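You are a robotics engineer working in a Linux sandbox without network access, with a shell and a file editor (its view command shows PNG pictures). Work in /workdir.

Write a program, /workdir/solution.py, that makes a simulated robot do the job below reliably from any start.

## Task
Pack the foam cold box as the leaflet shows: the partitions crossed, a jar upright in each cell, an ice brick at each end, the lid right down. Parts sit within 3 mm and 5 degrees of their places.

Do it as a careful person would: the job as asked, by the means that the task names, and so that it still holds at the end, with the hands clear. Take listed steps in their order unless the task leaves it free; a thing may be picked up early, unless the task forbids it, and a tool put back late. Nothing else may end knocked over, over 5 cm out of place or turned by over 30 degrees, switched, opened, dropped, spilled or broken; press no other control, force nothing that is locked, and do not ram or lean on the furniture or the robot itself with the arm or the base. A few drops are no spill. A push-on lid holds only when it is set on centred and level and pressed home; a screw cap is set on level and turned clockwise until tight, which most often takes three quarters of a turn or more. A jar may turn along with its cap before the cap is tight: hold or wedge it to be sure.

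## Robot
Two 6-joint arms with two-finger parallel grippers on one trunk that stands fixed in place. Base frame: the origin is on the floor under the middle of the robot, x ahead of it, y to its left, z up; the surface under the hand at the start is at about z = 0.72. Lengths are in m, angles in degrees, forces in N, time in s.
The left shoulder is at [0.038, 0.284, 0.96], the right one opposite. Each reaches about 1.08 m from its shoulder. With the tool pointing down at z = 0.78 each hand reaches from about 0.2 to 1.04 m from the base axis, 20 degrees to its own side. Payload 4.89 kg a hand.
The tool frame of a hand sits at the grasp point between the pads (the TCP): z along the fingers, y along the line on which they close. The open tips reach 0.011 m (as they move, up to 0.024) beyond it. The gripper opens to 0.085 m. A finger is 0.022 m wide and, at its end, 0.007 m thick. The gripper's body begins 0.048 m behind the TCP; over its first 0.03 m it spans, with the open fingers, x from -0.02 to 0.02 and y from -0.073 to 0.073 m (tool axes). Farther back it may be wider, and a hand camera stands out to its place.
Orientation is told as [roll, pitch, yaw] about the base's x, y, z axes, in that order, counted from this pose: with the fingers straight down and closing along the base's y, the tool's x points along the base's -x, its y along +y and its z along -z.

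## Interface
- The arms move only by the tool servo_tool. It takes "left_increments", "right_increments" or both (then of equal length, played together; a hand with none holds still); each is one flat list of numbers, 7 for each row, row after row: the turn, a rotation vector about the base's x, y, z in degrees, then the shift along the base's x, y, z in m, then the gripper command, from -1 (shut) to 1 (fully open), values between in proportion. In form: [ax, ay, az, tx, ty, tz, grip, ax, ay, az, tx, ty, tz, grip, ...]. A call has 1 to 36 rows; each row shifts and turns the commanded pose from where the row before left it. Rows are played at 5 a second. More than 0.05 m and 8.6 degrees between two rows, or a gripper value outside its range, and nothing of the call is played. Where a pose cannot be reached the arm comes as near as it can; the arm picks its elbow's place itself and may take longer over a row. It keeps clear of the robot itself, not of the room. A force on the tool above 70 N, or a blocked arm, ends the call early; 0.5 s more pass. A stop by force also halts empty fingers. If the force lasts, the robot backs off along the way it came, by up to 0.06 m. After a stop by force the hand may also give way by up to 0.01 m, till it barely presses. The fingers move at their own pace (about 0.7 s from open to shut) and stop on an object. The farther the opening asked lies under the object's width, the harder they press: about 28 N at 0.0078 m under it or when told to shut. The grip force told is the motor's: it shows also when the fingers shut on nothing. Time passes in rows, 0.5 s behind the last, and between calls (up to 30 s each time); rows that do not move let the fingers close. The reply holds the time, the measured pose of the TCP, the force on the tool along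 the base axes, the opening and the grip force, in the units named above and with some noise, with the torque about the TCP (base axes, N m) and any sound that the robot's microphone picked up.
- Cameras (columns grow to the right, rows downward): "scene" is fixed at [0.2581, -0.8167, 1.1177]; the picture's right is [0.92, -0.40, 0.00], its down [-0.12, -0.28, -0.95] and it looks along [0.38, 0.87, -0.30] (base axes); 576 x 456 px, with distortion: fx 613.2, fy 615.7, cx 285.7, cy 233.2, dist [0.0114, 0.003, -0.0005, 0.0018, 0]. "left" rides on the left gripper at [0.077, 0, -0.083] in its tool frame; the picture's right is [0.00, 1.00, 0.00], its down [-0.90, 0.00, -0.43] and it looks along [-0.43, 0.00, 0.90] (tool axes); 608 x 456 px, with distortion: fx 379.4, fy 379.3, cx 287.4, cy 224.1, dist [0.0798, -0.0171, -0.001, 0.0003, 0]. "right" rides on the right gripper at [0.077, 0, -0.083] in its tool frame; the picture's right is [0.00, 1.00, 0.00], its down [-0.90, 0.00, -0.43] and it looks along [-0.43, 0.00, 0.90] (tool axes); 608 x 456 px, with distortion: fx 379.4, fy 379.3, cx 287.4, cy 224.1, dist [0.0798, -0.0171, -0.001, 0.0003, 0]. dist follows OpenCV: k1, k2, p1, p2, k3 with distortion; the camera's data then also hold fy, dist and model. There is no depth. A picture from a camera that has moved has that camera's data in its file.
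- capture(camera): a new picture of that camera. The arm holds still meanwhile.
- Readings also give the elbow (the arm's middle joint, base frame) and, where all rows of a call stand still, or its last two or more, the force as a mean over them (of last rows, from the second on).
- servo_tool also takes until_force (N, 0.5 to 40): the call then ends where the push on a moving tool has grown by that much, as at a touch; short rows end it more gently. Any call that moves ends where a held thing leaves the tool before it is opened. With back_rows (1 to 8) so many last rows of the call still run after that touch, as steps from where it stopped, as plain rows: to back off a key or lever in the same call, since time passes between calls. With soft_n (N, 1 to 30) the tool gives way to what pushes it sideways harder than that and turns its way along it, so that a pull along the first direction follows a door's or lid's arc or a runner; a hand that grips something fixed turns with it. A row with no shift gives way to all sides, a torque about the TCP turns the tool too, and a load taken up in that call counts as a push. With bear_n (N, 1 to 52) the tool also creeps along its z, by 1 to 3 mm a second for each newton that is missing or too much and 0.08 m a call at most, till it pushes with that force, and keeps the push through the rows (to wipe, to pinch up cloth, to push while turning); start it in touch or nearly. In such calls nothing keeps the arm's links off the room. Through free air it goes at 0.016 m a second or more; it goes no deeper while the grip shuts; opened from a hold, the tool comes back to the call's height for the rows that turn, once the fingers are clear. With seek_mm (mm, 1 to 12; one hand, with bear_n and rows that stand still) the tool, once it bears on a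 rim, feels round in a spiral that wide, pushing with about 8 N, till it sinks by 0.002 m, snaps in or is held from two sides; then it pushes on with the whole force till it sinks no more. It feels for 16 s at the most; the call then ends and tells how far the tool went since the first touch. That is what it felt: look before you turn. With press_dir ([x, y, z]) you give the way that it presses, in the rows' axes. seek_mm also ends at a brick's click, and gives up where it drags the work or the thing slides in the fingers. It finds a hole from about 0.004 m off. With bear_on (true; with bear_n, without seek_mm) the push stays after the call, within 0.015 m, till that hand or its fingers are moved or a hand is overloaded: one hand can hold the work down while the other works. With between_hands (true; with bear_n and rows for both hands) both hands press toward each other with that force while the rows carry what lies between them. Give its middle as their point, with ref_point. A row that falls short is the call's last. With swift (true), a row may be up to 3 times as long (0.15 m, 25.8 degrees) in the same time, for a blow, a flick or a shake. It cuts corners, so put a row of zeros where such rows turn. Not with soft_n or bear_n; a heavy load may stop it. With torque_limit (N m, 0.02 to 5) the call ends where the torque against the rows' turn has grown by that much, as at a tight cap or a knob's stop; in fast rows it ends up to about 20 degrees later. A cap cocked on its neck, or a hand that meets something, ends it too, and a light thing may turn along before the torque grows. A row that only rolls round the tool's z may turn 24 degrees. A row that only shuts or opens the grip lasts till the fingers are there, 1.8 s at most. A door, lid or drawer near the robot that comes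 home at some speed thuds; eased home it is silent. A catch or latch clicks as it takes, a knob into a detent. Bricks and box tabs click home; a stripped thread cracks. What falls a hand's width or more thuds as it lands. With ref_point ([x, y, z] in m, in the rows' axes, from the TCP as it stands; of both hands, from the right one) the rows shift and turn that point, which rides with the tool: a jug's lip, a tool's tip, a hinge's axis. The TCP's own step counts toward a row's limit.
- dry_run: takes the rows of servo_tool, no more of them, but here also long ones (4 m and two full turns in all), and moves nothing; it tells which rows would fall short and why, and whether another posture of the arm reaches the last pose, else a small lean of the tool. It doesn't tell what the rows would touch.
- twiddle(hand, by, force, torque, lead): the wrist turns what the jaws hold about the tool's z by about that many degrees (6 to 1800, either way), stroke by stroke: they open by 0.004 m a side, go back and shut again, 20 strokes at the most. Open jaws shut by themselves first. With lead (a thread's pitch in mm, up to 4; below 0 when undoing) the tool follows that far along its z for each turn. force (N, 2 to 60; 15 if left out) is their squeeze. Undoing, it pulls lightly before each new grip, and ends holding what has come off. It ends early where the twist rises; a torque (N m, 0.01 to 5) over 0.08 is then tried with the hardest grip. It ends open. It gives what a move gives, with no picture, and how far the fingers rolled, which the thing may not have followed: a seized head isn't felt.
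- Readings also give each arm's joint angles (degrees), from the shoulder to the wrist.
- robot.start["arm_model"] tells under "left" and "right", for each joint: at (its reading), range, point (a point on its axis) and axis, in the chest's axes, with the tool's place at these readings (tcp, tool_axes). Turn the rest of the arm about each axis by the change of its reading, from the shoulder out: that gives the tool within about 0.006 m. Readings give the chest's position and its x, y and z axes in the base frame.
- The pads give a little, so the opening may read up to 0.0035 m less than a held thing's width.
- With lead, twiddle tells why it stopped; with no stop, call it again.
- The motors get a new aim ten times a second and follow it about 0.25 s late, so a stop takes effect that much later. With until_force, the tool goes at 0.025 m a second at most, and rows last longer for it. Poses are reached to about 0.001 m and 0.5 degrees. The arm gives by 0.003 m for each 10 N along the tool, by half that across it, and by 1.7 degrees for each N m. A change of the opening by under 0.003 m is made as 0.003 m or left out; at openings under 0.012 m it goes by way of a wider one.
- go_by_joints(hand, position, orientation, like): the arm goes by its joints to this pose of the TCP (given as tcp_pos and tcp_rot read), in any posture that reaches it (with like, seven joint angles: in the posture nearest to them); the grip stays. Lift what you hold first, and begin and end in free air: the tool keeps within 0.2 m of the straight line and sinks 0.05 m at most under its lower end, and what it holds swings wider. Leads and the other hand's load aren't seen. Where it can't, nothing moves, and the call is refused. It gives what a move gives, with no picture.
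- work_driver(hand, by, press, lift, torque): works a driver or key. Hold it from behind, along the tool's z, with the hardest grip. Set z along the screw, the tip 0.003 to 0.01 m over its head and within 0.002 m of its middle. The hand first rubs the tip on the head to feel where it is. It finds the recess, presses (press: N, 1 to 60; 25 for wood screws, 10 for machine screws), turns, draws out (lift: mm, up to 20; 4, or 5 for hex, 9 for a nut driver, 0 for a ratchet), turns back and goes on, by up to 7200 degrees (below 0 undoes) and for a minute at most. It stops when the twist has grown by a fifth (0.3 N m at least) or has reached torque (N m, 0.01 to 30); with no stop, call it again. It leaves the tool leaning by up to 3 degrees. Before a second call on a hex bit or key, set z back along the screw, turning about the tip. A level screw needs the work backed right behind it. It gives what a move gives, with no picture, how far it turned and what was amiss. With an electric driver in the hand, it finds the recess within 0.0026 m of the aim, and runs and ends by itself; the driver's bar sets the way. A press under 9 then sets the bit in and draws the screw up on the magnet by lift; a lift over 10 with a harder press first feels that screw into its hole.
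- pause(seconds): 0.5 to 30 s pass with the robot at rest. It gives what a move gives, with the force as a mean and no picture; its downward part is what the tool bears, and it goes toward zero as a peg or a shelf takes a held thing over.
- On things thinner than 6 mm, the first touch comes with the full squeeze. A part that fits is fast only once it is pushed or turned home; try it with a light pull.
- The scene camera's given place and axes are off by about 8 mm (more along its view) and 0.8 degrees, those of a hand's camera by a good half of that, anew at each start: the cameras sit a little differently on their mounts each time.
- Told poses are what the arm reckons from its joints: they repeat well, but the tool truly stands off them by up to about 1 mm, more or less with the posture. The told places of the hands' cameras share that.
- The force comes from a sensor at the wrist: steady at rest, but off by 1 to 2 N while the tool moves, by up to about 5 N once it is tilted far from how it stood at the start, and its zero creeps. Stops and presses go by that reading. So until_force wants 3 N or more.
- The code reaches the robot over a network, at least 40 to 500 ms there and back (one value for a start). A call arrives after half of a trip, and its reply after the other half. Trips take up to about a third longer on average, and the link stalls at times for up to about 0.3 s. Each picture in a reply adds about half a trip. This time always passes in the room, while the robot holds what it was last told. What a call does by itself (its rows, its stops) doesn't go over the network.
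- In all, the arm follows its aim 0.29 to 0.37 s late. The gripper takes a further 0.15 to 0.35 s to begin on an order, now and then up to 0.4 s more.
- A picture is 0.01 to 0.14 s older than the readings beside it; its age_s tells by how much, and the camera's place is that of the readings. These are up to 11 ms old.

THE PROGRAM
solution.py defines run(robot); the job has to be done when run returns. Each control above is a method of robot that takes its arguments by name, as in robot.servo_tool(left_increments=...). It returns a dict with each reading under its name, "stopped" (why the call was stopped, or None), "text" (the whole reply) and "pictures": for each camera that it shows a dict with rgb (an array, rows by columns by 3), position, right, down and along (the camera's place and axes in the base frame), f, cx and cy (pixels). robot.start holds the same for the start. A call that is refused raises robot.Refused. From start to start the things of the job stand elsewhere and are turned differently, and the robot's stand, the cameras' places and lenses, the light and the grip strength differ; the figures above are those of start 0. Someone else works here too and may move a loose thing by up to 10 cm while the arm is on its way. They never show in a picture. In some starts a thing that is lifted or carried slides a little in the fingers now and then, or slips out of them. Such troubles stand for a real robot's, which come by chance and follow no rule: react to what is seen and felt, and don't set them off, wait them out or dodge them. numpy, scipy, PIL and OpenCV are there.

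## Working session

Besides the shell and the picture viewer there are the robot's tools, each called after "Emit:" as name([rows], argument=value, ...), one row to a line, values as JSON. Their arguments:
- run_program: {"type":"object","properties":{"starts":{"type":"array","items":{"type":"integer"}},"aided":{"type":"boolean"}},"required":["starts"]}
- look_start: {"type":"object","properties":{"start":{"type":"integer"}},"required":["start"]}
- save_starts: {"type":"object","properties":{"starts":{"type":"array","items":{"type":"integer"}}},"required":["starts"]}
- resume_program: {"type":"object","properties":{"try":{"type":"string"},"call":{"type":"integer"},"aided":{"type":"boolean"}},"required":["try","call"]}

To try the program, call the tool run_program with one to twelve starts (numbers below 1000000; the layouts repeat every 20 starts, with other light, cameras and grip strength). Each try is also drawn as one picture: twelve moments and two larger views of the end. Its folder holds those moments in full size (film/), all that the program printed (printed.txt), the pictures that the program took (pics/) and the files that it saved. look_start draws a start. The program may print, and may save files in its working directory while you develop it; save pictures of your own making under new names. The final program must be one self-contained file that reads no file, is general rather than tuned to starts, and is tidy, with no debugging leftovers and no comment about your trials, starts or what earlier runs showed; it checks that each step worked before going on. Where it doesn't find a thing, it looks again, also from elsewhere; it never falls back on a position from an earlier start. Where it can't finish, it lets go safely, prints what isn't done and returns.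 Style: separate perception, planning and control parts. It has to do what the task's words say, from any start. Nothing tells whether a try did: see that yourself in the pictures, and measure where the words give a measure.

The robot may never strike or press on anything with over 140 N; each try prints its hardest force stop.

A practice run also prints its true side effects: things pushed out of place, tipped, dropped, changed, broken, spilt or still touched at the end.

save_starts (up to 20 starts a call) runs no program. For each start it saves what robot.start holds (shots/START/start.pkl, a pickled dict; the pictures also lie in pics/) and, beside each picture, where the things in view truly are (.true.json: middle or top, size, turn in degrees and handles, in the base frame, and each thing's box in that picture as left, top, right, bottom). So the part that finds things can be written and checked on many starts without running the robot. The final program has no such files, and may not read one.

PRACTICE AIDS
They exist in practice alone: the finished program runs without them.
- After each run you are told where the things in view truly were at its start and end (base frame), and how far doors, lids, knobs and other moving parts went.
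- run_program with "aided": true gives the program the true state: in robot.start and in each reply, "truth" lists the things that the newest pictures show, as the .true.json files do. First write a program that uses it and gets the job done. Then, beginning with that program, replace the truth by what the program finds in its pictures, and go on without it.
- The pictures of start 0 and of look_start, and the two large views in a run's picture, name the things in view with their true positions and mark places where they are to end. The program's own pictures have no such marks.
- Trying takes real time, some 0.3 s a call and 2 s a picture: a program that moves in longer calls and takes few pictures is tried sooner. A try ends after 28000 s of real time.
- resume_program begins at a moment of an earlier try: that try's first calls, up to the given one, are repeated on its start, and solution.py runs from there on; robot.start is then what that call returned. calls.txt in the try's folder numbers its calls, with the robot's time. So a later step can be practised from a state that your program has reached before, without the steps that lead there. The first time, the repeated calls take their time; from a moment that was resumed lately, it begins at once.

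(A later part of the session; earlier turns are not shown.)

```bash
cd /workdir && cat src/c_vision.py
```

```text
class View:
    """A hand camera's picture, with the parts of it that are hidden."""

    def __init__(self, picture, mount=np.eye(4)):
        u, _, vt = np.linalg.svd(np.array([picture["right"], picture["down"], picture["along"]], float).T)
        self.told = frame(picture["position"], u @ vt)
        self.pose = self.told @ mount
        self.focal = np.array([picture["f"], picture.get("fy", picture["f"])])
        self.centre = np.array([picture["cx"], picture["cy"]])
        self.distortion = picture.get("dist", np.zeros(5))
        self.rgb = cv2.GaussianBlur(np.asarray(picture["rgb"], np.float32), (0, 0), 0.7)
        self.clear = np.zeros(self.rgb.shape[:2], np.float32)
        self.clear[3:-3, 3:-3] = 1
        self.channels = {}

    def flat(self, points, camera=None):
        """Points as an ideal camera of focal length 1 sees them."""
        camera = self.pose if camera is None else camera
        local = (points - camera[:3, 3]) @ camera[:3, :3]
        return local[..., :2] / np.maximum(local[..., 2:], 0.005)

    def project(self, points, camera=None):
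        x, y = np.moveaxis(self.flat(points, camera), -1, 0)
        k1, k2, p1, p2, k3 = self.distortion
        r2 = np.minimum(x * x + y * y, 1.5)
        radial = 1 + r2 * (k1 + r2 * (k2 + r2 * k3))
        bent = [x * radial + 2 * p1 * x * y + p2 * (r2 + 2 * x * x),
                y * radial + 2 * p2 * x * y + p1 * (r2 + 2 * y * y)]
        return np.stack(bent, -1) * self.focal + self.centre

    def hide(self, points, margin=6):
        hull = cv2.convexHull(np.clip(self.project(points), -5000, 5000).astype(np.int32))
        cv2.fillConvexPoly(self.clear, hull, 0)
        cv2.polylines(self.clear, [hull], True, 0, 2 * margin)

    def hide_fingers(self, tool, opening):
        tip, inner = tip_length(opening), opening / 2
        finger = [(0.011, inner, tip), (0.011, inner + 0.008, tip), (0.014, inner + 0.016, tip - 0.016),
                  (0.016, inner + 0.02, tip - 0.04), (-0.011, inner, tip), (-0.02, inner, -0.048)]
        linkage = [(0.02, inner, tip - 0.04), (0.02, inner + 0.03, tip - 0.04), (0.02, 0.075, -0.048),
                   (-0.02, 0.075, -0.048), (-0.02, inner - 0.012, -0.048)]
        for part, side in itertools.product((finger, linkage), (-1, 1)):
            self.hide(apply(tool, np.array(part) * (1, side, 1)))

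    def channel(self, name):
        if name not in self.channels:
            total = self.rgb.sum(axis=2) + 20
            self.channels[name] = np.log(total) if name == "light" else self.rgb @ np.float32(HUES[name]) / total
        return self.channels[name]


def sample(image, pixels):
    """Interpolates an image at pixel positions of any shape; zero outside it."""
    grid = np.float32(np.clip(pixels, -100, 5000)).reshape(len(pixels), -1, 2)
    return cv2.remap(image, grid[..., 0], grid[..., 1], cv2.INTER_LINEAR).reshape(pixels.shape[:-1])


def outline(piece, pose, view, spacing):
    """Points of the piece's silhouette, about `spacing` pixels apart, and its direction at them."""
    flat = view.flat(apply(pose, piece.points)) * view.focal
    ring = cv2.convexHull(np.float32(flat), returnPoints=False)[:, 0]
    ring = np.append(ring, ring[0])
    run = np.append(0, np.cumsum(np.linalg.norm(np.diff(flat[ring], axis=0), axis=1)))
    count = int(np.clip(run[-1] / spacing, 16, 400))
    stations = (np.arange(count) + 0.5) * run[-1] / count
    side = np.searchsorted(run, stations) - 1
    corners = piece.points[ring]
    along = corners[side + 1] - corners[side]
    points = corners[side] + along * ((stations - run[side]) / np.diff(run)[side])[:, None]
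    return points, along / np.linalg.norm(along, axis=1, keepdims=True)


def outward(start, end):
    """Unit normals of an outline's steps from `start` to `end`."""
    step = end - start
    return step[:, ::-1] * (1, -1) / np.maximum(np.linalg.norm(step, axis=1, keepdims=True), 1e-12)


@dataclass
class Edges:
    """Visible outline points of a shape and the edges found beside them."""
    points: np.ndarray
    normals: np.ndarray
    pixels: np.ndarray
    found: np.ndarray
    visible: float

    def misfit(self, view, pose, camera=None):
        return ((view.project(apply(pose, self.points), camera) - self.pixels) * self.normals).sum(axis=1)


def find_edges(shape, pose, view, reach, floor=-np.inf):
    """Looks `reach` pixels to both sides of the outline above the height `floor`."""
    offsets = np.arange(-reach - 1, reach + 1.1, 0.5)
    columns, total = [], 0
    for piece in shape.pieces:
        points, along = outline(piece, pose, view, spacing=5)
        placed = apply(pose, points)
        pixels = view.project(placed)
        normals = outward(pixels, view.project(apply(pose, points + 1e-4 * along)))
        total += np.sum(placed[:, 2] > floor)
        keep = (placed[:, 2] > floor) & (sample(view.clear, pixels[:, None])[:, 0] > 0.99)
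        if not keep.any():
            continue
        points, pixels, normals = points[keep], pixels[keep], normals[keep]
        across = pixels[:, None] + offsets[:, None] * normals[:, None]
        strip = across[:, :, None] + np.arange(-2, 3)[:, None] * (normals[:, ::-1] * (1, -1))[:, None, None]
        profile = sample(view.channel(piece.channel), strip).mean(axis=2)
        slope = piece.sign * (profile[:, :-2] - profile[:, 2:]) / EDGE_SLOPE[piece.channel]
        before, middle, after = slope[:, :-2], slope[:, 1:-1], slope[:, 2:]
        peak = (middle > 1) & (middle >= before) & (middle > after) & (sample(view.clear, across)[:, 2:-2] > 0.5)
        merit = peak * np.sqrt(np.abs(middle)) * np.exp(-(offsets[2:-2] / reach) ** 2)
        best = np.arange(len(points)), merit.argmax(axis=1)
        bend = np.minimum(before[best] - 2 * middle[best] + after[best], -1e-6)
        offset = offsets[2:-2][best[1]] + 0.25 * np.clip((before[best] - after[best]) / bend, -1, 1)
        columns.append((points, normals, pixels + offset[:, None] * normals, merit[best] > 0))
    if not columns:
        return Edges(np.zeros((0, 3)), np.zeros((0, 2)), np.zeros((0, 2)), np.zeros(0, bool), 0.0)
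    points, normals, pixels, found = (np.concatenate(column) for column in zip(*columns))
    return Edges(points, normals, pixels, found, len(points) / total)


@dataclass
class Fit:
    pose: np.ndarray
    visible: float      # the share of the outline that is in view
    support: float      # the share of that which lies on edges
    weakest: float      # the same, for the ends or the sides alone, whichever is less
    edges: Edges = field(repr=False)


LEVEL = np.array([0.01, 0.01, 0.0002, 0.02, 0.02, 5.0])
FREE = np.array([0.01, 0.01, 0.005, 1.5, 1.5, 5.0])


def refine(shape, pose, view, leeway=LEVEL, reaches=(8, 5, 3, 2.5, 2.5), floor=-np.inf):
    """Draws a pose onto the picture's edges; `leeway` is how far it may be off along and about its axes."""
    pivot = upright(z=shape.top)
    leeway = np.array(leeway) * ((1, 1, 1, 1, 1, 1e-3) if shape.round else 1)

    def moved(step):
        return pose @ pivot @ nudge(step * leeway) @ upright(z=-shape.top)

    step = np.zeros(6)
    for reach in reaches:
        edges = find_edges(shape, moved(step), view, reach, floor)
        misfit = edges.misfit(view, moved(step))
        slopes = np.array([edges.misfit(view, moved(step + 0.01 * axis)) - misfit for axis in np.eye(6)]).T / 0.01
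        change = np.zeros(6)
        for scale in np.geomspace(reach, reach / 4, 5):
            weights = 0.3 * edges.found / (1 + ((misfit + slopes @ change) / scale) ** 2) ** 2
            weighted = slopes.T * weights
            change = np.linalg.solve(weighted @ slopes + np.eye(6), -weighted @ misfit - step)
        step += change
    return judge(shape, moved(step), view, floor)


def judge(shape, pose, view, floor=-np.inf):
    edges = find_edges(shape, pose, view, 2.5, floor)
    misfit = edges.misfit(view, pose)
    edges.found &= np.abs(misfit) < 1.6
    support = edges.found.sum() / max(len(misfit), 1)
    say = np.array([edges.misfit(view, pose @ upright(*shift)) - misfit for shift in np.eye(2) * 1e-4]) ** 2
    say /= say.sum(axis=0) + 1e-12
    weakest = np.min((say @ edges.found + 3 * support) / (say.sum(axis=1) + 3))
    return Fit(pose, edges.visible, support, weakest, edges)


class Plan:
    """A view redrawn as seen from straight above, true to scale at one height."""
    CELL = 0.002

    def __init__(self, view, height, centre, half):
        self.view, self.height = view, height
        self.size = 2 * int(half / self.CELL) + 1
        self.corner = np.asarray(centre[:2]) - self.size // 2 * self.CELL
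        rows, columns = np.mgrid[:self.size, :self.size] * self.CELL
        self.pixels = view.project(np.stack([columns + self.corner[0], rows + self.corner[1],
                                             np.full_like(rows, height)], -1))
        self.clear = cv2.erode(np.float32(sample(view.clear, self.pixels) > 0.99), np.ones((5, 5)))
        self.fields = {}

    def cells(self, points):
        eye = self.view.pose[:3, 3]
        on_plane = eye + (points - eye) * ((self.height - eye[2]) / (points[:, 2:] - eye[2]))
        return (on_plane[:, :2] - self.corner) / self.CELL

    def directions(self, name):
        """Which way the channel grows at each cell: a unit vector at an edge, shorter elsewhere."""
        if name not in self.fields:
            image = sample(cv2.GaussianBlur(self.view.channel(name), (0, 0), 1.0), self.pixels)
            growth = np.stack([cv2.Sobel(image, -1, 1, 0), cv2.Sobel(image, -1, 0, 1)], -1) / 8
            length = np.sqrt((growth ** 2).sum(axis=2) + (1.5 * EDGE_SLOPE[name]) ** 2)
            self.fields[name] = cv2.GaussianBlur(growth * (self.clear / length)[..., None], (0, 0), 0.7)
        return self.fields[name]

    def likeness(self, shape, pose, span, floor):
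        """How well the shape's outline agrees with the edges, for shifts of up to `span` cells."""
        total, count = np.zeros((2 * span + 1, 2 * span + 1), np.float32), 1
        for piece in shape.pieces:
            points, along = outline(piece, pose, self.view, spacing=9)
            placed = apply(pose, points)
            above = placed[:, 2] > floor
            cells = self.cells(placed[above])
            normals = outward(cells, self.cells(apply(pose, points + 1e-4 * along)[above]))
            directions = self.directions(piece.channel)
            windows = np.lib.stride_tricks.sliding_window_view(directions, total.shape, axis=(0, 1))
            first = np.clip(np.round(cells).astype(int) - span, 0, len(windows) - 1)
            total += piece.sign * np.tensordot(np.float32(normals), windows[first[:, 1], first[:, 0]], 2)
            count += len(cells)
        return total / count


def detect(shape, view, centre, radius, yaws=None, rest=None, leeway=LEVEL, floor=-np.inf, most=8):
    """Fits of the shape standing within `radius` of `centre`, the likeliest first."""
    rest = shape.rest if rest is None else rest
    extent = np.linalg.norm(shape.points[:, :2], axis=1).max()
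    if shape.round:
        yaws = [0.0]
    elif yaws is None:
        yaws = np.arange(0, 180, np.degrees(0.006 / extent))
    span = int(min(radius, 0.04) / Plan.CELL)
    plan = Plan(view, rest + shape.top, centre, radius + extent + 0.1)
    tiles = int(np.ceil(radius / 0.08 - 0.5))
    guesses = []
    for shift in itertools.product(np.arange(-tiles, tiles + 1) * 0.08, repeat=2):
        x, y = np.add(centre[:2], shift)
        if np.any(np.abs(view.flat(np.array([x, y, plan.height]))) > (0.9, 0.7)):
            continue
        scores = np.array([plan.likeness(shape, upright(x, y, rest, yaw), span, floor) for yaw in yaws])
        best = scores.max(axis=0)
        for row, column in np.argwhere((best > 0.2) & (best == cv2.dilate(best, np.ones((7, 7))))):
            guesses.append((best[row, column], upright(x + (column - span) * Plan.CELL, y + (row - span) * Plan.CELL,
                                                       rest, yaws[scores[:, row, column].argmax()])))
    fits = []
    for _, guess in sorted(guesses, key=lambda guess: -guess[0]):
        if len(fits) < most and all(apart(guess, fit.pose) > 0.012 for fit in fits):
            fits.append(refine(shape, guess, view, leeway, (5, 3, 2.5, 2.5), floor))
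    return sorted(fits, key=lambda fit: -fit.support * np.sqrt(fit.visible))


def convincing(shape, fit, view):
    if fit.support < shape.sure or fit.weakest < 0.75 * shape.sure or fit.visible < 0.2:
        return False
    if shape.rival is None:
        return True
    yaws = yaw_of(fit.pose) + np.array([-2, 0, 2])
    return not any(rival.support > max(shape.rival.sure, fit.support - 0.04)
                   for rival in detect(shape.rival, view, fit.pose[:3, 3], 0.024, yaws, most=2))


def spot(shape, view, guess, leeway=LEVEL, rises=(0.0,), wanted=lambda pose: True, wide=True):
    """The thing at or near a guessed pose, or else the nearest one in the picture; None if there is none."""
    def search(radius, yaws, most):
        fits = [fit for rise in rises
                for fit in detect(shape, view, guess[:3, 3], radius, yaws, guess[2, 3] + rise, leeway, most=most)]
        if yaws is not None:
            fits.append(refine(shape, guess, view, leeway, (5, 3, 2.5, 2.5)))
        return [fit for fit in fits if wanted(fit.pose) and convincing(shape, fit, view)]

    fits = search(0.024, yaw_of(guess) + np.arange(-6, 7, 1.5), 2)
    if not fits and wide:
        fits = search(0.16, None, 6)
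    if not fits:
        return None
    nearest = min(fits, key=lambda fit: apart(fit.pose, guess))
    best = max((fit for fit in fits if apart(fit.pose, nearest.pose) < 0.03), key=lambda fit: fit.support)
    if abs(wrap(yaw_of(best.pose) - yaw_of(guess), period=360)) > 90:
        best.pose = best.pose @ upright(yaw=180)
    return best


def fit_held(shape, view, pose):
    """A part in the fingers, which may have slid down and swung since it was at `pose`."""
    leeway = (0.002, 0.001, 0.004, 0.3, 1.5, 0.5)
    return max((refine(shape, upright(z=-slide) @ pose, view, leeway) for slide in np.arange(0, 0.017, 0.004)),
               key=lambda fit: fit.support)


def clings(shape, view, pose, gap):
    """Whether a part let go at `pose` has gone aside with one of the fingers, each of which opened by `gap`."""
    leeway = (0.001, 0.0007, 0.001, 0.3, 0.3, 0.3)
    stayed, *aside = (refine(shape, pose @ upright(y=side * gap), view, leeway, (4, 2.5, 2.5)) for side in (0, -1, 1))
    return max(fit.support for fit in aside) > max(stayed.support, 0.6)


def fit_packed(shape, view, pose):
    """A part standing in the box at about `pose`, by what shows of its top; None if it isn't there."""
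    floor = pose[2, 3] + shape.top - (0.016 if shape.round else 0.006)
    leeway = (0.003, 0.003, 0.0002, 0.02, 0.02, 2.0)
    fits = detect(shape, view, pose[:3, 3], 0.012, [yaw_of(pose)], pose[2, 3], leeway, floor, most=1)
    best = max(fits + [refine(shape, pose, view, leeway, (5, 3, 2.5, 2.5), floor)], key=lambda fit: fit.support)
    return best if best.support > 0.5 else None


def calibrate(views, fits):
    """The camera's true place on its mount and the box's pose, from views of the box; also the misfit in pixels."""
    leeway = np.array([0.004, 0.004, 0.007, 0.5, 0.5, 0.5])
    corners = BOX.pieces[0].points
    seen = [view.project(apply(fit.pose, corners)) for view, fit in zip(views, fits)]
    first = upright(*fits[0].pose[:2, 3], TABLE, yaw_of(fits[0].pose))

    def unpack(values):
        return nudge(values[:6] * leeway), first @ upright(values[6] / 100, values[7] / 100, 0, values[8])

    def misfits(values):
        mount, box = unpack(values)
        return np.concatenate([(view.project(apply(box, corners), view.told @ mount) - pixels).ravel()
                               for view, pixels in zip(views, seen)])

    values = least_squares(lambda values: np.append(misfits(values), values[:6]), np.zeros(9), loss="soft_l1").x
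    return (*unpack(values), np.sqrt(np.mean(misfits(values) ** 2)))
```

```bash
cd /workdir && cat src/d_plan.py src/e_control.py
```

```text
# ============================================================================
# Planning: where the parts go, how they are held and from where they are seen.
# ============================================================================

FLOOR = 0.014       # the box's floor above its foot
LID_SEAT = 0.062    # the lid's foot above the box's when it is right down
CARRY = TABLE + 0.104   # a carried part's foot clears everything on the table at this height
TRAVEL = TABLE + 0.16   # and so does an empty hand with its TCP at this one


@dataclass
class Handling:
    height: float           # of the TCP above the part's foot
    approach: float         # opening on the way down
    widths: tuple           # least and greatest opening read while it is held
    release: float          # opening to let go
    distance: float         # from which it is measured
    look_turn: float = 0.0  # the hand's yaw for that, from the part's
    along: float = 0.0      # of the TCP from the part's middle
    squeezes: tuple = (0, 0)    # openings asked for holding it, tried in turn
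    tolerance: float = 0.003    # how far from its place it may be seen to stand


# The long partition is held off its middle, so that the fingers pass the short one.
# The lid is held lightly, as a firm grip squashes it out of shape.
HANDLING = {
    SHORT_CARD: Handling(0.049, 0.016, (0.001, 0.005), release=0.018, distance=0.22, look_turn=90),
    LONG_CARD: Handling(0.049, 0.016, (0.001, 0.005), release=0.018, distance=0.22, look_turn=90, along=-0.02),
    JAR: Handling(0.075, 0.066, (0.044, 0.049), release=0.056, distance=0.2, tolerance=0.002),
    BRICK: Handling(0.074, 0.046, (0.024, 0.028), release=0.036, distance=0.22, tolerance=0.0023),
    LID: Handling(0.069, 0.04, (0.018, 0.027), release=0.04, distance=0.29, look_turn=90, squeezes=(0.023, 0.021)),
}
PARTITIONS = (SHORT_CARD, LONG_CARD)


@dataclass(eq=False)
class Place:
    shape: Shape
    pose: np.ndarray    # in the box's frame


CONTENTS = [Place(SHORT_CARD, upright(0, 0, FLOOR, -90)), Place(LONG_CARD, upright(0, 0, FLOOR)),
            *[Place(JAR, upright(x, y, FLOOR, -90)) for y in (-0.0308, 0.0308) for x in (0.0348, -0.0348)],
            *[Place(BRICK, upright(x, 0, FLOOR, -90)) for x in (0.0905, -0.0905)]]
LID_PLACE = Place(LID, upright(z=LID_SEAT))

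# Spots that together show one half of the table, for y on that side.
SWEEP = [(0.64, 0.3), (0.8, 0.3), (0.7, 0.02), (0.48, 0.3), (0.52, 0.02), (0.7, 0.54), (0.86, 0.06)]
# Distance, yaw and lean of views of the box.
OVERHEAD_VIEW = (0.29, 0, 0)
CALIBRATION_VIEWS = [(0.31, 70, 0), (0.25, 0, 22), (0.31, -70, 0), (0.24, 0, 0)]
INSPECTION_VIEWS = [(0.26, 35, 20), (0.26, -35, 20)]


def pointing(position, yaw=0.0, lean=0.0):
    """A tool pose with the fingers down, leaning away from the camera's side by `lean`."""
    return frame(position, Rotation.from_euler("yz", [-lean, yaw], degrees=True).as_matrix() @ DOWN)


def viewpoint(target, distance, yaw=0.0, lean=0.0):
    """The tool pose that shows `target` in the part of the picture that the fingers leave free."""
    sight = CAMERA_PLACE + distance * np.array([-np.sin(np.radians(18)), 0, np.cos(np.radians(18))])
    tool = pointing((0, 0, 0), yaw, lean)
    tool[:3, 3] = target - tool[:3, :3] @ sight
    return tool


def top_of(shape, pose):
    return apply(pose, (0, 0, shape.top))


def box_viewpoint(box, distance, yaw, lean):
    return viewpoint(top_of(BOX, box), distance, wrap(yaw_of(box) - 90) + yaw, lean)


def on_table(pose):
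    return upright(*pose[:2, 3], TABLE, yaw_of(pose))


def levelled(pose):
    return upright(*pose[:3, 3], yaw_of(pose))


def at_height(pose, z):
    return upright(z=z - pose[2, 3]) @ pose


def facing(pose, yaw):
    """The pose itself or its half turn, whichever has its yaw nearer to `yaw`."""
    return pose if abs(wrap(yaw_of(pose) - yaw, period=360)) <= 90 else pose @ upright(yaw=180)


def tool_on_part(shape, lean):
    handling = HANDLING[shape]
    return pointing((handling.along, 0, handling.height), 0, lean)


def inside(box, pose):
    return bool(np.all(np.abs(relative(box, pose)[:2, 3]) < (0.125, 0.08)))


def misplacement(shape, pose, target):
    """How far the worst point of a part is from where it belongs, seen from above."""
    if shape.round:
        return apart(pose, target)
    ends = np.outer((-1, 1), (shape.points[:, 0].max(), 0, 0))
    return np.linalg.norm((apply(facing(pose, yaw_of(target)), ends) - apply(target, ends))[:, :2], axis=1).max()


def consensus(shape, poses):
    """The mean of those sightings of a part that another one bears out; None if there are none."""
    agreed = [pose for pose in poses if sum(misplacement(shape, pose, other) < 0.003 for other in poses) > 1]
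    if not agreed:
        return None
    return upright(*np.mean([pose[:3, 3] for pose in agreed], axis=0),
                   np.mean([wrap(yaw_of(pose), yaw_of(agreed[0])) for pose in agreed]))


# ============================================================================
# Control: one arm with its gripper and camera.
# ============================================================================

class Setback(Exception):
    """A step went wrong in a way that another attempt may mend."""


@dataclass
class Load:
    shape: Shape
    pose: np.ndarray    # in the tool's frame
    origin: np.ndarray  # where it was taken from


class Hand:
    def __init__(self, robot, side):
        self.robot, self.side = robot, side
        self.outward = 1 if side == "left" else -1
        self.read(robot.start)
        self.aim, self.opening = self.pose, FULL_OPENING
        self.mount, self.calibrated = np.eye(4), False
        self.load = None
        self.parked = False

    def read(self, reply):
        turn = Rotation.from_euler("xyz", reply[self.side + "_tcp_rot"], degrees=True)
        self.pose = frame(reply[self.side + "_tcp_pos"], turn.as_matrix() @ DOWN)
        self.width = reply[self.side + "_gripper_width"]
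        self.grip_force = reply[self.side + "_gripper_force"]

    def step(self, start, goal):
        turn = Rotation.from_matrix(goal[:3, :3] @ start[:3, :3].T).as_rotvec(degrees=True)
        return np.append(turn, goal[:3, 3] - start[:3, 3])

    def increments(self, steps):
        command = 2 * self.opening / FULL_OPENING - 1
        return {self.side + "_increments": [float(value) for step in steps for value in (*step, command)]}

    def play(self, goal, shares, **options):
        """Goes toward `goal` in rows that take these shares of the way; tells why it was stopped, if it was."""
        step, self.parked = self.step(self.aim, goal), False
        for first in range(0, len(shares), 36):
            reply = self.robot.servo_tool(**self.increments(np.outer(shares[first:first + 36], step)), **options)
            self.read(reply)
            if reply["stopped"]:
                if "row's line" in reply["stopped"] and step[3:].any():
                    share = (self.pose[:3, 3] - self.aim[:3, 3]) @ step[3:] / (step[3:] @ step[3:])
                    self.aim = frame(self.aim[:3, 3] + share * step[3:], self.aim[:3, :3])
                else:
                    self.aim = self.pose
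                return reply["stopped"]
        self.aim = goal
        return None

    def rest(self, rows=3):
        for _ in range(3):
            if not self.play(self.aim, np.zeros(rows)):
                break

    def set_opening(self, opening):
        if opening != self.opening:
            self.opening = opening
            self.rest()

    def holds(self, shape):
        least, greatest = HANDLING[shape].widths
        return least < self.width < greatest and self.grip_force > 0.6

    def check_load(self):
        if self.load and not self.holds(self.load.shape):
            self.rest(4)
            if not self.holds(self.load.shape):
                name, self.load = self.load.shape.name, None
                raise Setback(f"the {name} slipped out of the fingers")

    def move(self, goal):
        """A straight, smooth move through free air, as near to `goal` as the arm gets."""
        for attempt in range(5):
            step = self.step(self.aim, goal)
            rows = int(np.ceil(1.5 * max(np.linalg.norm(step[3:]) / 0.04, np.linalg.norm(step[:3]) / 8.4, 0.1)))
            times = np.linspace(0, 1, rows + 1)
            stopped = self.play(goal, np.append(np.diff(times ** 2 * (3 - 2 * times)), 0))
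            self.check_load()
            if stopped and "left the tool" not in stopped:
                raise Setback(f"the {self.side} arm was {stopped}")
            if not stopped:
                miss = self.step(self.pose, goal)
                if np.linalg.norm(miss[3:]) < 0.0015 and np.linalg.norm(miss[:3]) < 1:
                    return
                self.aim = self.pose
                if attempt:
                    return

    def lower(self, goal, force):
        """A slow move that ends at a touch; tells whether there was one."""
        for _ in range(5):
            rows = int(np.linalg.norm(self.step(self.aim, goal)[3:]) / 0.005) + 1
            stopped = self.play(goal, np.full(rows, 1 / rows), until_force=force)
            if not stopped or "left the tool" not in stopped:
                break
            self.check_load()
        return bool(stopped)

    def set_down(self, goal, force):
        """Lowers to a touch, and once more if the arm has strayed sideways on its way."""
        touched = self.lower(goal, force)
        stray = self.pose[:2, 3] - goal[:2, 3]
        if not touched or np.linalg.norm(stray) < 0.0006:
            return touched
        self.move(upright(*-stray, 0.005) @ self.aim)
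        return self.lower(upright(*-stray) @ goal, force)

    def press(self, tool, force):
        """Presses with shut fingers near this pose; gives the height at which they then lightly touch."""
        self.move(upright(z=0.035) @ tool)
        self.set_opening(0)
        self.lower(upright(z=-0.025) @ tool, force)
        self.move(upright(z=0.018) @ self.aim)
        self.rest(8)
        if not self.lower(upright(z=-0.008) @ tool, 3.5):
            return -np.inf
        return apply(self.pose, [(side * 0.009, 0, tip_length(0)) for side in (-1, 1)])[:, 2].min()

    def rise(self):
        """Goes straight up till the fingers and their load are above everything."""
        short = CARRY - (self.aim @ self.load.pose)[2, 3] if self.load else TRAVEL - self.aim[2, 3]
        if short > 0.002:
            self.move(upright(z=short) @ self.aim)

    def travel(self, goal):
        self.rise()
        turn = abs(self.yaw(goal) - self.yaw(self.aim))
        if turn > 150:
            self.move(pointing((self.aim[:3, 3] + goal[:3, 3]) / 2, (self.yaw(goal) + self.yaw(self.aim)) / 2))
        self.move(goal)

    @staticmethod
    def yaw(tool):
        return np.degrees(np.arctan2(-tool[0, 1], tool[1, 1]))

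    @property
    def lean(self):
        return np.degrees(np.arcsin(-self.aim[2, 0]))

    def park(self):
        if not self.parked:
            self.travel(pointing((0.45, 0.42 * self.outward, TABLE + 0.33)))
            self.parked = True

    def reaches(self, goals):
        """Whether the arm gets to all of these poses with a little to spare."""
        shoulder = np.array([0.04, 0.4 * self.outward, 0])
        path = [self.aim]
        for goal in goals:
            away = (goal[:3, 3] - shoulder) * (1, 1, 0)
            path.append(frame(0.012 * away / np.linalg.norm(away)) @ goal)
        steps = [self.step(start, goal) for start, goal in zip(path, path[1:])]
        try:
            return "fall short" not in self.robot.dry_run(**self.increments(steps))["text"]
        except self.robot.Refused:
            return False

    def look(self):
        view = View(self.robot.capture(camera=self.side)["pictures"][self.side], self.mount)
        view.hide_fingers(self.pose, self.width)
        return view

    def hide_load(self, view):
        if self.load:
            points = apply(self.pose @ self.load.pose, self.load.shape.points)
            view.hide(np.vstack([points, points - (0, 0, 0.008)]))

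    def look_from(self, tool):
        self.rise()
        if not self.load:
            self.opening = FULL_OPENING
        self.travel(tool)
        view = self.look()
        self.hide_load(view)
        return view
```

```bash
cd /workdir && cat src/f_job.py; cat devwrap.py; cat exp/e4.py
```

```text
# ============================================================================
# The job.
# ============================================================================

STANDING = np.array([0.006, 0.006, 0.0015, 0.1, 0.1, 4.0])
TRACKING = np.array([0.002, 0.002, 0.0005, 0.1, 0.1, 1.0])


class Packer:
    def __init__(self, robot):
        self.hands = [Hand(robot, "left"), Hand(robot, "right")]
        self.active = self.hands[0]
        self.box = None
        self.packed = {}    # place: pose in the box's frame
        self.undone = list(CONTENTS)
        self.seen = {shape: [] for shape in HANDLING}
        self.lid_home = None    # where the lid lay, while it is away from there
        self.sweep = [(hand, np.array([x, y * hand.outward, TABLE + 0.06])) for x, y in SWEEP for hand in self.hands]

    def other(self, hand):
        return self.hands[hand is self.hands[0]]

    def use(self, hand):
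        self.other(hand).park()
        self.active = hand
        return hand

    def nearer_hand(self, pose):
        return self.hands[int(pose[1, 3] < self.box[1, 3])]

    # ---- The box

    def hide_contents(self, view):
        for place, pose in self.packed.items():
            if place.shape not in PARTITIONS:
                points = apply(pose, place.shape.points)
                points[:, 2] = np.maximum(points[:, 2], BOX.top)
                view.hide(apply(self.box, points), margin=2)

    def box_guesses(self, hand):
        if self.box is not None:
            yield self.box
        for point in sorted((point for owner, point in self.sweep if owner is hand), key=lambda point: abs(point[1])):
            fits = detect(BOX, hand.look_from(viewpoint(point, 0.42)), point, 0.28, leeway=FREE, most=4)
            yield from (facing(on_table(fit.pose), 90) for fit in fits[:2] if fit.support > 0.4)

    def find_box(self, hand):
        """Measures the box from above, searching for it if need be; gives the view and the fit."""
        options = {} if hand.calibrated else dict(leeway=FREE, rises=np.arange(-0.016, 0.017, 0.004), wide=False)
        for guess in self.box_guesses(hand):
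            for _ in range(3):
                view = hand.look_from(box_viewpoint(guess, *OVERHEAD_VIEW))
                fit = spot(BOX, view, guess, **options)
                if fit is None:
                    break
                settled, guess = misplacement(BOX, fit.pose, guess) < 0.02, on_table(fit.pose)
                if settled:
                    self.box = guess
                    return view, fit
        raise Setback("the box is not to be seen")

    def calibrate(self, hand):
        """Finds how the hand's camera truly sits, from views of the box."""
        hand.mount = np.eye(4)
        views, fits = ([item] for item in self.find_box(hand))
        hand.mount, box, misfit = calibrate(views, fits)
        for station in CALIBRATION_VIEWS:
            view = hand.look_from(box_viewpoint(box, *station))
            fit = spot(BOX, view, box, FREE, rises=(-0.003, 0, 0.003), wide=False)
            if fit:
                views.append(view)
                fits.append(fit)
                hand.mount, box, misfit = calibrate(views, fits)
        if len(views) < 4 or misfit > 1.2:
            raise Setback(f"the {hand.side} camera's views of the box disagree")
        self.box, hand.calibrated = box, True

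    def track_box(self, hand, view):
        """Updates the box's pose from a near view; tells whether it still stands about where it stood."""
        self.hide_contents(view)
        fit = spot(BOX, view, self.box, TRACKING, wide=False)
        if fit is None or misplacement(BOX, fit.pose, self.box) > 0.005:
            self.find_box(hand)
            return False
        self.box = on_table(fit.pose)
        return True

    def look_into_box(self, hand):
        """Views from above and aslant, each with the box's pose as it shows there."""
        above, _ = self.find_box(hand)
        views = [(above, self.box)]
        for station in INSPECTION_VIEWS:
            view = hand.look_from(box_viewpoint(self.box, *station))
            fit = spot(BOX, view, self.box, TRACKING, wide=False)
            if fit:
                views.append((view, levelled(fit.pose)))
        if len(views) < 2:
            raise Setback("the box does not stay in its place")
        return views

    def inspect(self, hand):
        """Notes what stands in the box, and which places are not yet right."""
        views = self.look_into_box(hand)
        for place in reversed(CONTENTS):
            if place.shape in PARTITIONS and any(other.shape is JAR for other in self.packed):
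                break
            fits = [(box, fit_packed(place.shape, view, box @ place.pose)) for view, box in views]
            pose = consensus(place.shape, [relative(box, fit.pose) for box, fit in fits if fit])
            self.packed.pop(place, None)
            if pose is not None:
                self.packed[place] = pose
        self.undone = [place for place in CONTENTS if place not in self.packed
                       or misplacement(place.shape, self.packed[place], place.pose) > HANDLING[place.shape].tolerance]

    # ---- Finding and taking a part

    def loose(self, pose):
        return not inside(self.box, pose)

    def survey(self, hand, point):
        view = self.use(hand).look_from(viewpoint(point, 0.42))
        for shape, poses in self.seen.items():
            if any(place.shape is shape and place not in self.packed for place in CONTENTS + [LID_PLACE]):
                for fit in detect(shape, view, point, 0.28, leeway=STANDING):
                    if (self.loose(fit.pose) and convincing(shape, fit, view)
                            and all(apart(fit.pose, pose) > 0.03 for pose in poses)):
                        poses.append(fit.pose)

    def sightings(self, shape):
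        """Where such a part may be: first as last seen, then from new looks all over the table."""
        poses = self.seen[shape]
        for stop in [None] + self.sweep:
            if stop:
                self.survey(*stop)
            poses.sort(key=lambda pose: pose[0, 3])
            while poses:
                yield poses.pop(0)

    def forget(self, shape, pose):
        self.seen[shape][:] = [other for other in self.seen[shape] if apart(other, pose) > 0.03]

    def measure(self, hand, shape, guess):
        handling = HANDLING[shape]
        for _ in range(3):
            yaw = 0 if shape.round else wrap(yaw_of(guess) - handling.look_turn)
            view = hand.look_from(viewpoint(top_of(shape, guess), handling.distance, yaw, 0 if shape is LID else 10))
            fit = spot(shape, view, at_height(levelled(guess), shape.rest), STANDING, wanted=self.loose)
            if fit is None:
                return None
            settled, guess = misplacement(shape, fit.pose, guess) < 0.015, levelled(fit.pose)
            if settled:
                return upright(*guess[:3, 3]) if shape.round else facing(guess, 15)
        return None

    def target(self, place, yaw):
        """A place's pose now, turned the way that suits a hand which comes with this yaw."""
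        return facing(self.box @ place.pose, np.clip(yaw, -20, 20))

    def choose_lean(self, hand, place, pose):
        target = self.target(place, yaw_of(pose))
        for lean in (0, 10, -10, 18, -18, 26, -26):
            tool = tool_on_part(place.shape, lean)
            if hand.reaches([at_height(pose, CARRY) @ tool, at_height(target, CARRY) @ tool, target @ tool]):
                return lean
        return None

    def grasp(self, hand, shape, pose, lean):
        """Goes down on a part, looking once more on the way, and shuts on it."""
        approach, tool = HANDLING[shape].approach, tool_on_part(shape, lean)
        hand.rise()
        hand.opening = approach
        hand.travel(upright(z=max(0.045, TRAVEL - (pose @ tool)[2, 3])) @ pose @ tool)
        hand.move(upright(z=0.045) @ pose @ tool)
        fit = refine(shape, pose, hand.look(), (0.0007, 0.002, 0.0007, 0.1, 0.1, 1.0), (5, 3, 2.5, 2.5))
        if fit.support < 0.45 or misplacement(shape, fit.pose, pose) > 0.005:
            raise Setback(f"the {shape.name} is no longer where it was")
        pose = levelled(fit.pose)
        hand.move(upright(z=0.04) @ pose @ tool)
        if hand.lower(pose @ tool, 6) and hand.pose[2, 3] > (pose @ tool)[2, 3] + 0.004:
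            raise Setback(f"the fingers met something on the way to the {shape.name}")
        self.shut_on(hand, shape, pose, tool)

    def shut_on(self, hand, shape, pose, tool):
        opening = hand.opening
        for squeeze in HANDLING[shape].squeezes:
            hand.set_opening(squeeze)
            if not hand.holds(shape):
                hand.rest(6)
            if hand.holds(shape):
                held = np.linalg.inv(tool)
                held[[0, 2], 3] = relative(hand.pose, pose)[[0, 2], 3]
                hand.load = Load(shape, held, pose)
                return
            hand.set_opening(opening)
        raise Setback(f"the fingers did not get hold of the {shape.name}")

    def take(self, place):
        """Finds a part for this place and lifts it; gives the hand that has it."""
        shape = place.shape
        for guess in self.sightings(shape):
            hand = self.use(self.nearer_hand(guess))
            pose = self.measure(hand, shape, guess)
            lean = None if pose is None else self.choose_lean(hand, place, pose)
            if lean is not None:
                self.forget(shape, pose)
                self.seen[shape].append(pose)
                self.grasp(hand, shape, pose, lean)
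                hand.rise()
                return hand
        raise Setback(f"no {shape.name} is to be seen within reach")

    # ---- Packing

    def let_go(self, hand):
        """Opens the fingers. A jar's cap may cling to a pad: a fresh grip lower down frees it."""
        load, hand.load = hand.load, None
        release, gap = HANDLING[load.shape].release, (HANDLING[load.shape].release - hand.width) / 2
        pose = hand.pose @ load.pose
        hand.set_opening(release)
        for _ in range(2):
            if load.shape is JAR and clings(JAR, hand.look(), pose, gap):
                hand.lower(upright(z=-0.002) @ hand.aim, 8)
                hand.set_opening(0)
                hand.set_opening(release)
            else:
                break

    def put_back(self, hand):
        origin = hand.load.origin
        tool = origin @ np.linalg.inv(hand.load.pose)
        hand.travel(upright(z=CARRY - origin[2, 3]) @ tool)
        hand.lower(upright(z=-0.002) @ tool, 5)
        self.let_go(hand)

    def push_home(self, hand, shape, pose, lean, forces):
        """Presses on a part that should stand at `pose`; tells whether it is then felt to be right down."""
        summit = shape.points[:, 2].max()
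        tool = pose @ pointing((HANDLING[shape].along, 0, summit), 0, lean) @ upright(z=-tip_length(0))
        return any(abs(hand.press(tool, force) - pose[2, 3] - summit) < 0.002 for force in forces)

    def insert(self, hand, place):
        load, shape = hand.load, place.shape
        taken_at = yaw_of(load.origin)

        def tool_for(height, shift=(0, 0)):
            target = self.target(place, taken_at) @ upright(*shift)
            return at_height(target, height) @ np.linalg.inv(load.pose)

        for shift in [(0, 0), (0, 0), (0.0015, 0), (-0.0015, 0), (0, 0.0015), (0, -0.0015)]:
            hand.travel(tool_for(CARRY))
            view = hand.look()
            if shape not in PARTITIONS:
                fit = fit_held(shape, view, hand.pose @ load.pose)
                if fit.support < 0.55:
                    raise Setback(f"the {shape.name} sits badly in the fingers")
                load.pose = relative(hand.pose, fit.pose)
            hand.hide_load(view)
            if not self.track_box(hand, view):
                continue
            hand.move(tool_for(CARRY - 0.004, shift))
            descend = hand.lower if shape in PARTITIONS else hand.set_down
            touched = descend(tool_for(TABLE + FLOOR - 0.006, shift), 6)
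            excess = (hand.pose @ load.pose)[2, 3] - TABLE - FLOOR
            if touched and excess < 0.022:
                self.forget(shape, load.origin)
                self.let_go(hand)
                if shape in PARTITIONS and excess > 0.002:
                    if not self.push_home(hand, shape, self.target(place, taken_at), hand.lean, (8, 16)):
                        raise Setback(f"the {shape.name} is not right down")
                return
        raise Setback(f"the {shape.name} does not go in")

    def reseat(self, hand, place):
        """Shifts a part that stands in its cell, but not in the middle of it."""
        shape = place.shape
        target = self.target(place, 0)
        pose = facing(self.box @ self.packed[place], yaw_of(target))
        tool = tool_on_part(shape, self.choose_lean(hand, place, pose) or 0)
        hand.rise()
        hand.opening = HANDLING[shape].release
        hand.travel(at_height(pose @ tool, TRAVEL))
        if hand.lower(pose @ tool, 5):
            hand.move(upright(z=0.001) @ hand.aim)
        self.shut_on(hand, shape, pose, tool)
        tool = np.linalg.inv(hand.load.pose)
        hand.move(upright(z=0.004) @ pose @ tool)
        hand.move(upright(z=0.004) @ target @ tool)
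        hand.set_down(upright(z=-0.005) @ target @ tool, 5)
        self.let_go(hand)

    # ---- The lid

    def box_unmoved(self, hand):
        """Has the free hand look at the box under the hovering lid."""
        watcher = self.other(hand)
        view = watcher.look_from(viewpoint(top_of(BOX, self.box), 0.42, wrap(yaw_of(self.box), 90 * hand.outward), 35))
        view.hide(apply(hand.pose @ hand.load.pose, LID.points))
        self.hide_contents(view)
        fit = refine(BOX, self.box, view, TRACKING, (5, 3, 2.5, 2.5))
        return fit.weakest > 0.4 and misplacement(BOX, fit.pose, self.box) < 0.005

    def close_box(self):
        """Sets the lid on and presses it home."""
        if self.active is not self.hands[0]:
            self.find_box(self.use(self.hands[0]))
        hand = self.take(LID_PLACE)
        self.lid_home = origin = hand.load.origin
        tool = np.linalg.inv(hand.load.pose)
        beside = upright(min(origin[0, 3], self.box[0, 3]), origin[1, 3], CARRY, yaw_of(origin))
        for _ in range(3):
            hand.travel(beside @ tool)
            target = self.target(LID_PLACE, yaw_of(origin))
            hand.travel(at_height(target, CARRY + 0.04) @ tool)
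            if self.box_unmoved(hand):
                break
            hand.travel(beside @ tool)
            self.find_box(self.other(hand))
            self.other(hand).park()
        else:
            raise Setback("the box does not stay in its place")
        hand.move(at_height(target, CARRY) @ tool)
        hand.lower(at_height(target, TABLE + BOX.top + 0.001) @ tool, 4)
        self.let_go(hand)
        if not self.push_home(hand, LID, target, hand.lean, (25, 40)):
            raise Setback("the lid is not right down")

    def clear_box(self):
        """Takes a lid that sits badly on the box back to where it lay."""
        hand = self.use(self.nearer_hand(self.lid_home))
        seat = self.box @ LID_PLACE.pose
        view = hand.look_from(box_viewpoint(at_height(self.box, TABLE + 0.04), *OVERHEAD_VIEW))
        fit = spot(LID, view, seat, FREE, rises=(0.004, 0.012, 0.024), wanted=lambda pose: not self.loose(pose))
        if fit:
            pose = facing(levelled(fit.pose), np.clip(yaw_of(self.lid_home), -20, 20))
            self.grasp(hand, LID, pose, self.choose_lean(hand, LID_PLACE, pose) or 0)
            hand.load.origin = self.lid_home
            self.put_back(hand)
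        self.lid_home = None

    # ---- The whole

    def step(self):
        """Looks at how things stand and does the next thing; tells whether that finished the job."""
        for hand in reversed(self.hands):
            if not hand.calibrated:
                self.calibrate(self.use(hand))
        if self.lid_home is not None:
            self.clear_box()
        self.inspect(self.use(self.active))
        if not self.undone:
            self.close_box()
            return True
        place = self.undone[0]
        if place in self.packed:
            self.reseat(self.active, place)
        else:
            self.insert(self.take(place), place)
        return False

    def make_safe(self):
        """Sets down whatever is held and lifts the hands clear."""
        for hand in self.hands:
            for _ in range(3):
                try:
                    if hand.load:
                        self.put_back(hand)
                    hand.rise()
                    break
                except Setback as setback:
                    print(f"Setback: {setback}.")

    def run(self):
        setbacks, done = Counter(), False
        for _ in range(32):
            try:
                done = self.step()
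            except Setback as setback:
                print(f"Setback: {setback}.")
                setbacks[str(setback)] += 1
                self.make_safe()
            if done or any(count > (1 if "to be seen" in text else 4) for text, count in setbacks.items()):
                break
        for hand in self.hands:
            hand.park()
        missing = ", ".join(place.shape.name for place in self.undone + [LID_PLACE])
        print("Done: the box is packed and the lid is right down." if done else f"Not in place: {missing}.")


def run(robot):
    Packer(robot).run()


# ---- development logging only
import pickle, traceback, time as _time
_LOG, _SHOTS, _EV = [], [], []
_NAMES = {'foam cold box': BOX, 'foam lid': LID, 'short partition': SHORT_CARD, 'long partition': LONG_CARD, 'crab roe jar': JAR, 'blue ice brick': BRICK}
_T = [None]
_stack = lambda: '/'.join(f.name for f in traceback.extract_stack()[:-2] if f.filename == traceback.extract_stack()[-1].filename and f.name not in ('run', 'step', '_w', '_play', '_look', '<genexpr>', '<listcomp>', 'travel'))
def _err(shape, pose):
    best = None
    for t in _T[0] or []:
        if _NAMES.get(t['name']) is shape:
            c = t['centre']; T = upright(c[0], c[1], c[2] - t['size'][2] / 2, t['yaw'] + (90 if shape is BRICK else 0))
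            d = relative(T, pose) if not shape.round else relative(upright(*T[:3, 3]), pose)
            e = [round(float(x), 1) for x in (*d[:3, 3] * 1000, 0 if shape.round else wrap(yaw_of(d)))]
            if best is None or np.hypot(*e[:2]) < np.hypot(*best[:2]): best = e
    return best
def _ev(*a): _EV.append((len(_LOG), len(_SHOTS) - 1, ' '.join(str(x) for x in a)))
def _fit(shape, f): return 'None' if f is None else 'v%.2f s%.2f w%.2f err %s' % (f.visible, f.support, f.weakest, _err(shape, f.pose))
def _wrap(name, fn):
    real = globals()[name]
    def _w(*a, **k):
        r = real(*a, **k); fn(r, *a, **k); return r
    globals()[name] = _w
_wrap('spot', lambda r, shape, *a, **k: _ev('spot', _stack(), shape.name, _fit(shape, r)))
_wrap('fit_held', lambda r, shape, *a, **k: _ev('held', shape.name, _fit(shape, r), 'tilt %.1f' % tilt_of(r.pose)))
_wrap('fit_packed', lambda r, shape, view, pose: r and _ev('packed', shape.name, _fit(shape, r)))
_wrap('calibrate', lambda r, v, f: _ev('calib', len(v), (r[0][:3, 3] * 1000).round(1), _err(BOX, r[1]), 'rms %.2f' % r[2]))
_wrap('clings', lambda r, *a: _ev('clings', r))
_wrap('consensus', lambda r, shape, poses: poses and _ev('consensus', shape.name, len(poses), [tuple((p[:2, 3] * 1000).round(1).tolist()) for p in poses], r is not None))
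def _refine(r, shape, *a, **k):
    caller = traceback.extract_stack()[-3].name
    if hasattr(Packer, caller): _ev('refine', caller, shape.name, _fit(shape, r))
_wrap('refine', _refine)
_print = print
def print(*a): _ev('PRINT', *a); _print(*a)
_press = Hand.press
def _w(s, tool, force):
    r = _press(s, tool, force); _ev('press', force, round(r, 4)); return r
Hand.press = _w
class _Robot:
    def __init__(s, r): s.r = r; s.start = r.start; s.Refused = r.Refused; s.hands = {}; _T[0] = r.start.get('truth'); s.n = 0
    def servo_tool(s, **k):
        o = s.r.servo_tool(**k); _T[0] = o.get('truth'); s.n += 1
        side = 'left' if 'left_increments' in k else 'right'; inc = np.reshape(k[side + '_increments'], (-1, 7))
        _LOG.append(dict(side=side, tag=_stack(), n=s.n, w=(inc[0, 6] + 1) / 2 * .085, kw={a: b for a, b in k.items() if 'incr' not in a}, o=o)); return o
    def dry_run(s, **k):
        o = s.r.dry_run(**k); s.n += 1
        if 'fall short' in o['text']: _ev('dry', o['text'][:150])
        return o
    def capture(s, camera):
        o = s.r.capture(camera=camera); _T[0] = o.get('truth'); s.n += 1
        p = dict(o['pictures'][camera]); p.pop('rgb'); h = s.hands[camera]
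        _SHOTS.append(dict(name=_stack(), side=camera, pic=p, truth=_T[0], tcp=h.pose, w=h.width, mount=h.mount, call=len(_LOG), n=s.n, box=s.packer.box,
                           load=h.load and (h.load.shape.name, h.load.pose))); return o
def run(robot):
    r = _Robot(robot); r.packer = p = Packer(r); r.hands = {h.side: h for h in p.hands}
    try: p.run()
    except Exception: _ev('CRASH', traceback.format_exc()); raise
    finally: pickle.dump(dict(log=_LOG, shots=_SHOTS, ev=_EV), open('meta.pkl', 'wb'))
def run(robot):
    R=Hand(robot,'right'); R.opening=0.046
    def show(n):
        o=robot.pause(seconds=0.5); R.read(o)
        print(n,R.pose[:3,3],R.width,[(t['centre'],t['tilt']) for t in o['truth'] if 'brick' in t['name'] and t['centre'][1]<-0.2])
    R.move(upright(z=-0.03)@R.aim); R.set_opening(0); show('shut')
    R.move(upright(z=0.1)@R.aim); show('up')
    R.move(upright(y=0.15)@R.aim); show('side')
    print('\n'*3000)
```

Emit:
resume_program(try="011_start38", call=204, aided=true)

```text
start 38: the program ran to its end; ended at 377 s after 8 calls; force stops 0; side effects: none; picture: runs/015_start38/film.png
truly, at the start (base frame, m): foam cold box middle [0.738, 0.055, 0.755], turned -109.0 degrees; short partition middle [0.615, 0.394, 0.754], turned -92.0 degrees; long partition middle [0.667, 0.392, 0.754], turned -92.0 degrees; crab roe jar middle [0.709, -0.163, 0.76], turned -93.0 degrees; crab roe jar middle [0.705, -0.247, 0.76], turned -93.0 degrees; crab roe jar middle [0.627, -0.159, 0.76], turned -93.0 degrees; crab roe jar middle [0.623, -0.243, 0.76], turned -93.0 degrees; blue ice brick middle [0.819, -0.171, 0.759], turned -93.0 degrees; blue ice brick middle [0.814, -0.251, 0.759], turned -93.0 degrees; foam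 lid middle [0.793, 0.387, 0.759], turned -92.0 degrees; new waybill label middle [0.695, -0.515, 0.795], turned -90.0 degrees; red tape gun middle [0.753, -0.386, 0.749], turned 2.0 degrees; label feeder middle [0.721, -0.515, 0.757], turned -90.0 degrees; jar tray middle [0.732, -0.207, 0.727], turned -93.0 degrees; partition rack middle [0.735, 0.389, 0.732], turned -92.0 degrees
truly, at the end (base frame, m): foam cold box middle [0.739, 0.055, 0.755], turned -109.0 degrees; short partition middle [0.739, 0.055, 0.759], turned 161.0 degrees; long partition middle [0.739, 0.054, 0.759], turned -109.0 degrees; crab roe jar middle [0.699, 0.032, 0.77], turned -112.0 degrees; crab roe jar middle [0.721, 0.098, 0.77], turned -112.0 degrees; crab roe jar middle [0.757, 0.012, 0.77], turned -112.0 degrees; crab roe jar middle [0.78, 0.078, 0.77], turned -112.0 degrees; blue ice brick middle [0.819, -0.171, 0.759], turned -93.0 degrees; blue ice brick middle [0.811, -0.244, 0.759], turned -100.0 degrees; foam lid middle [0.793, 0.387, 0.759], turned -92.0 degrees; jar tray middle [0.732, -0.207, 0.727], turned -93.0 degrees; cold box leaflet middle [1.049, -0.096, 0.853], turned -82.0 degrees; red tape gun middle [0.753, -0.386, 0.749], turned 2.0 degrees; partition rack middle [0.735, 0.389, 0.732], turned -92.0 degrees; new waybill label middle [0.695, -0.515, 0.795], turned -90.0 degrees; label feeder middle [0.721, -0.515, 0.757], turned -90.0 degrees
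```

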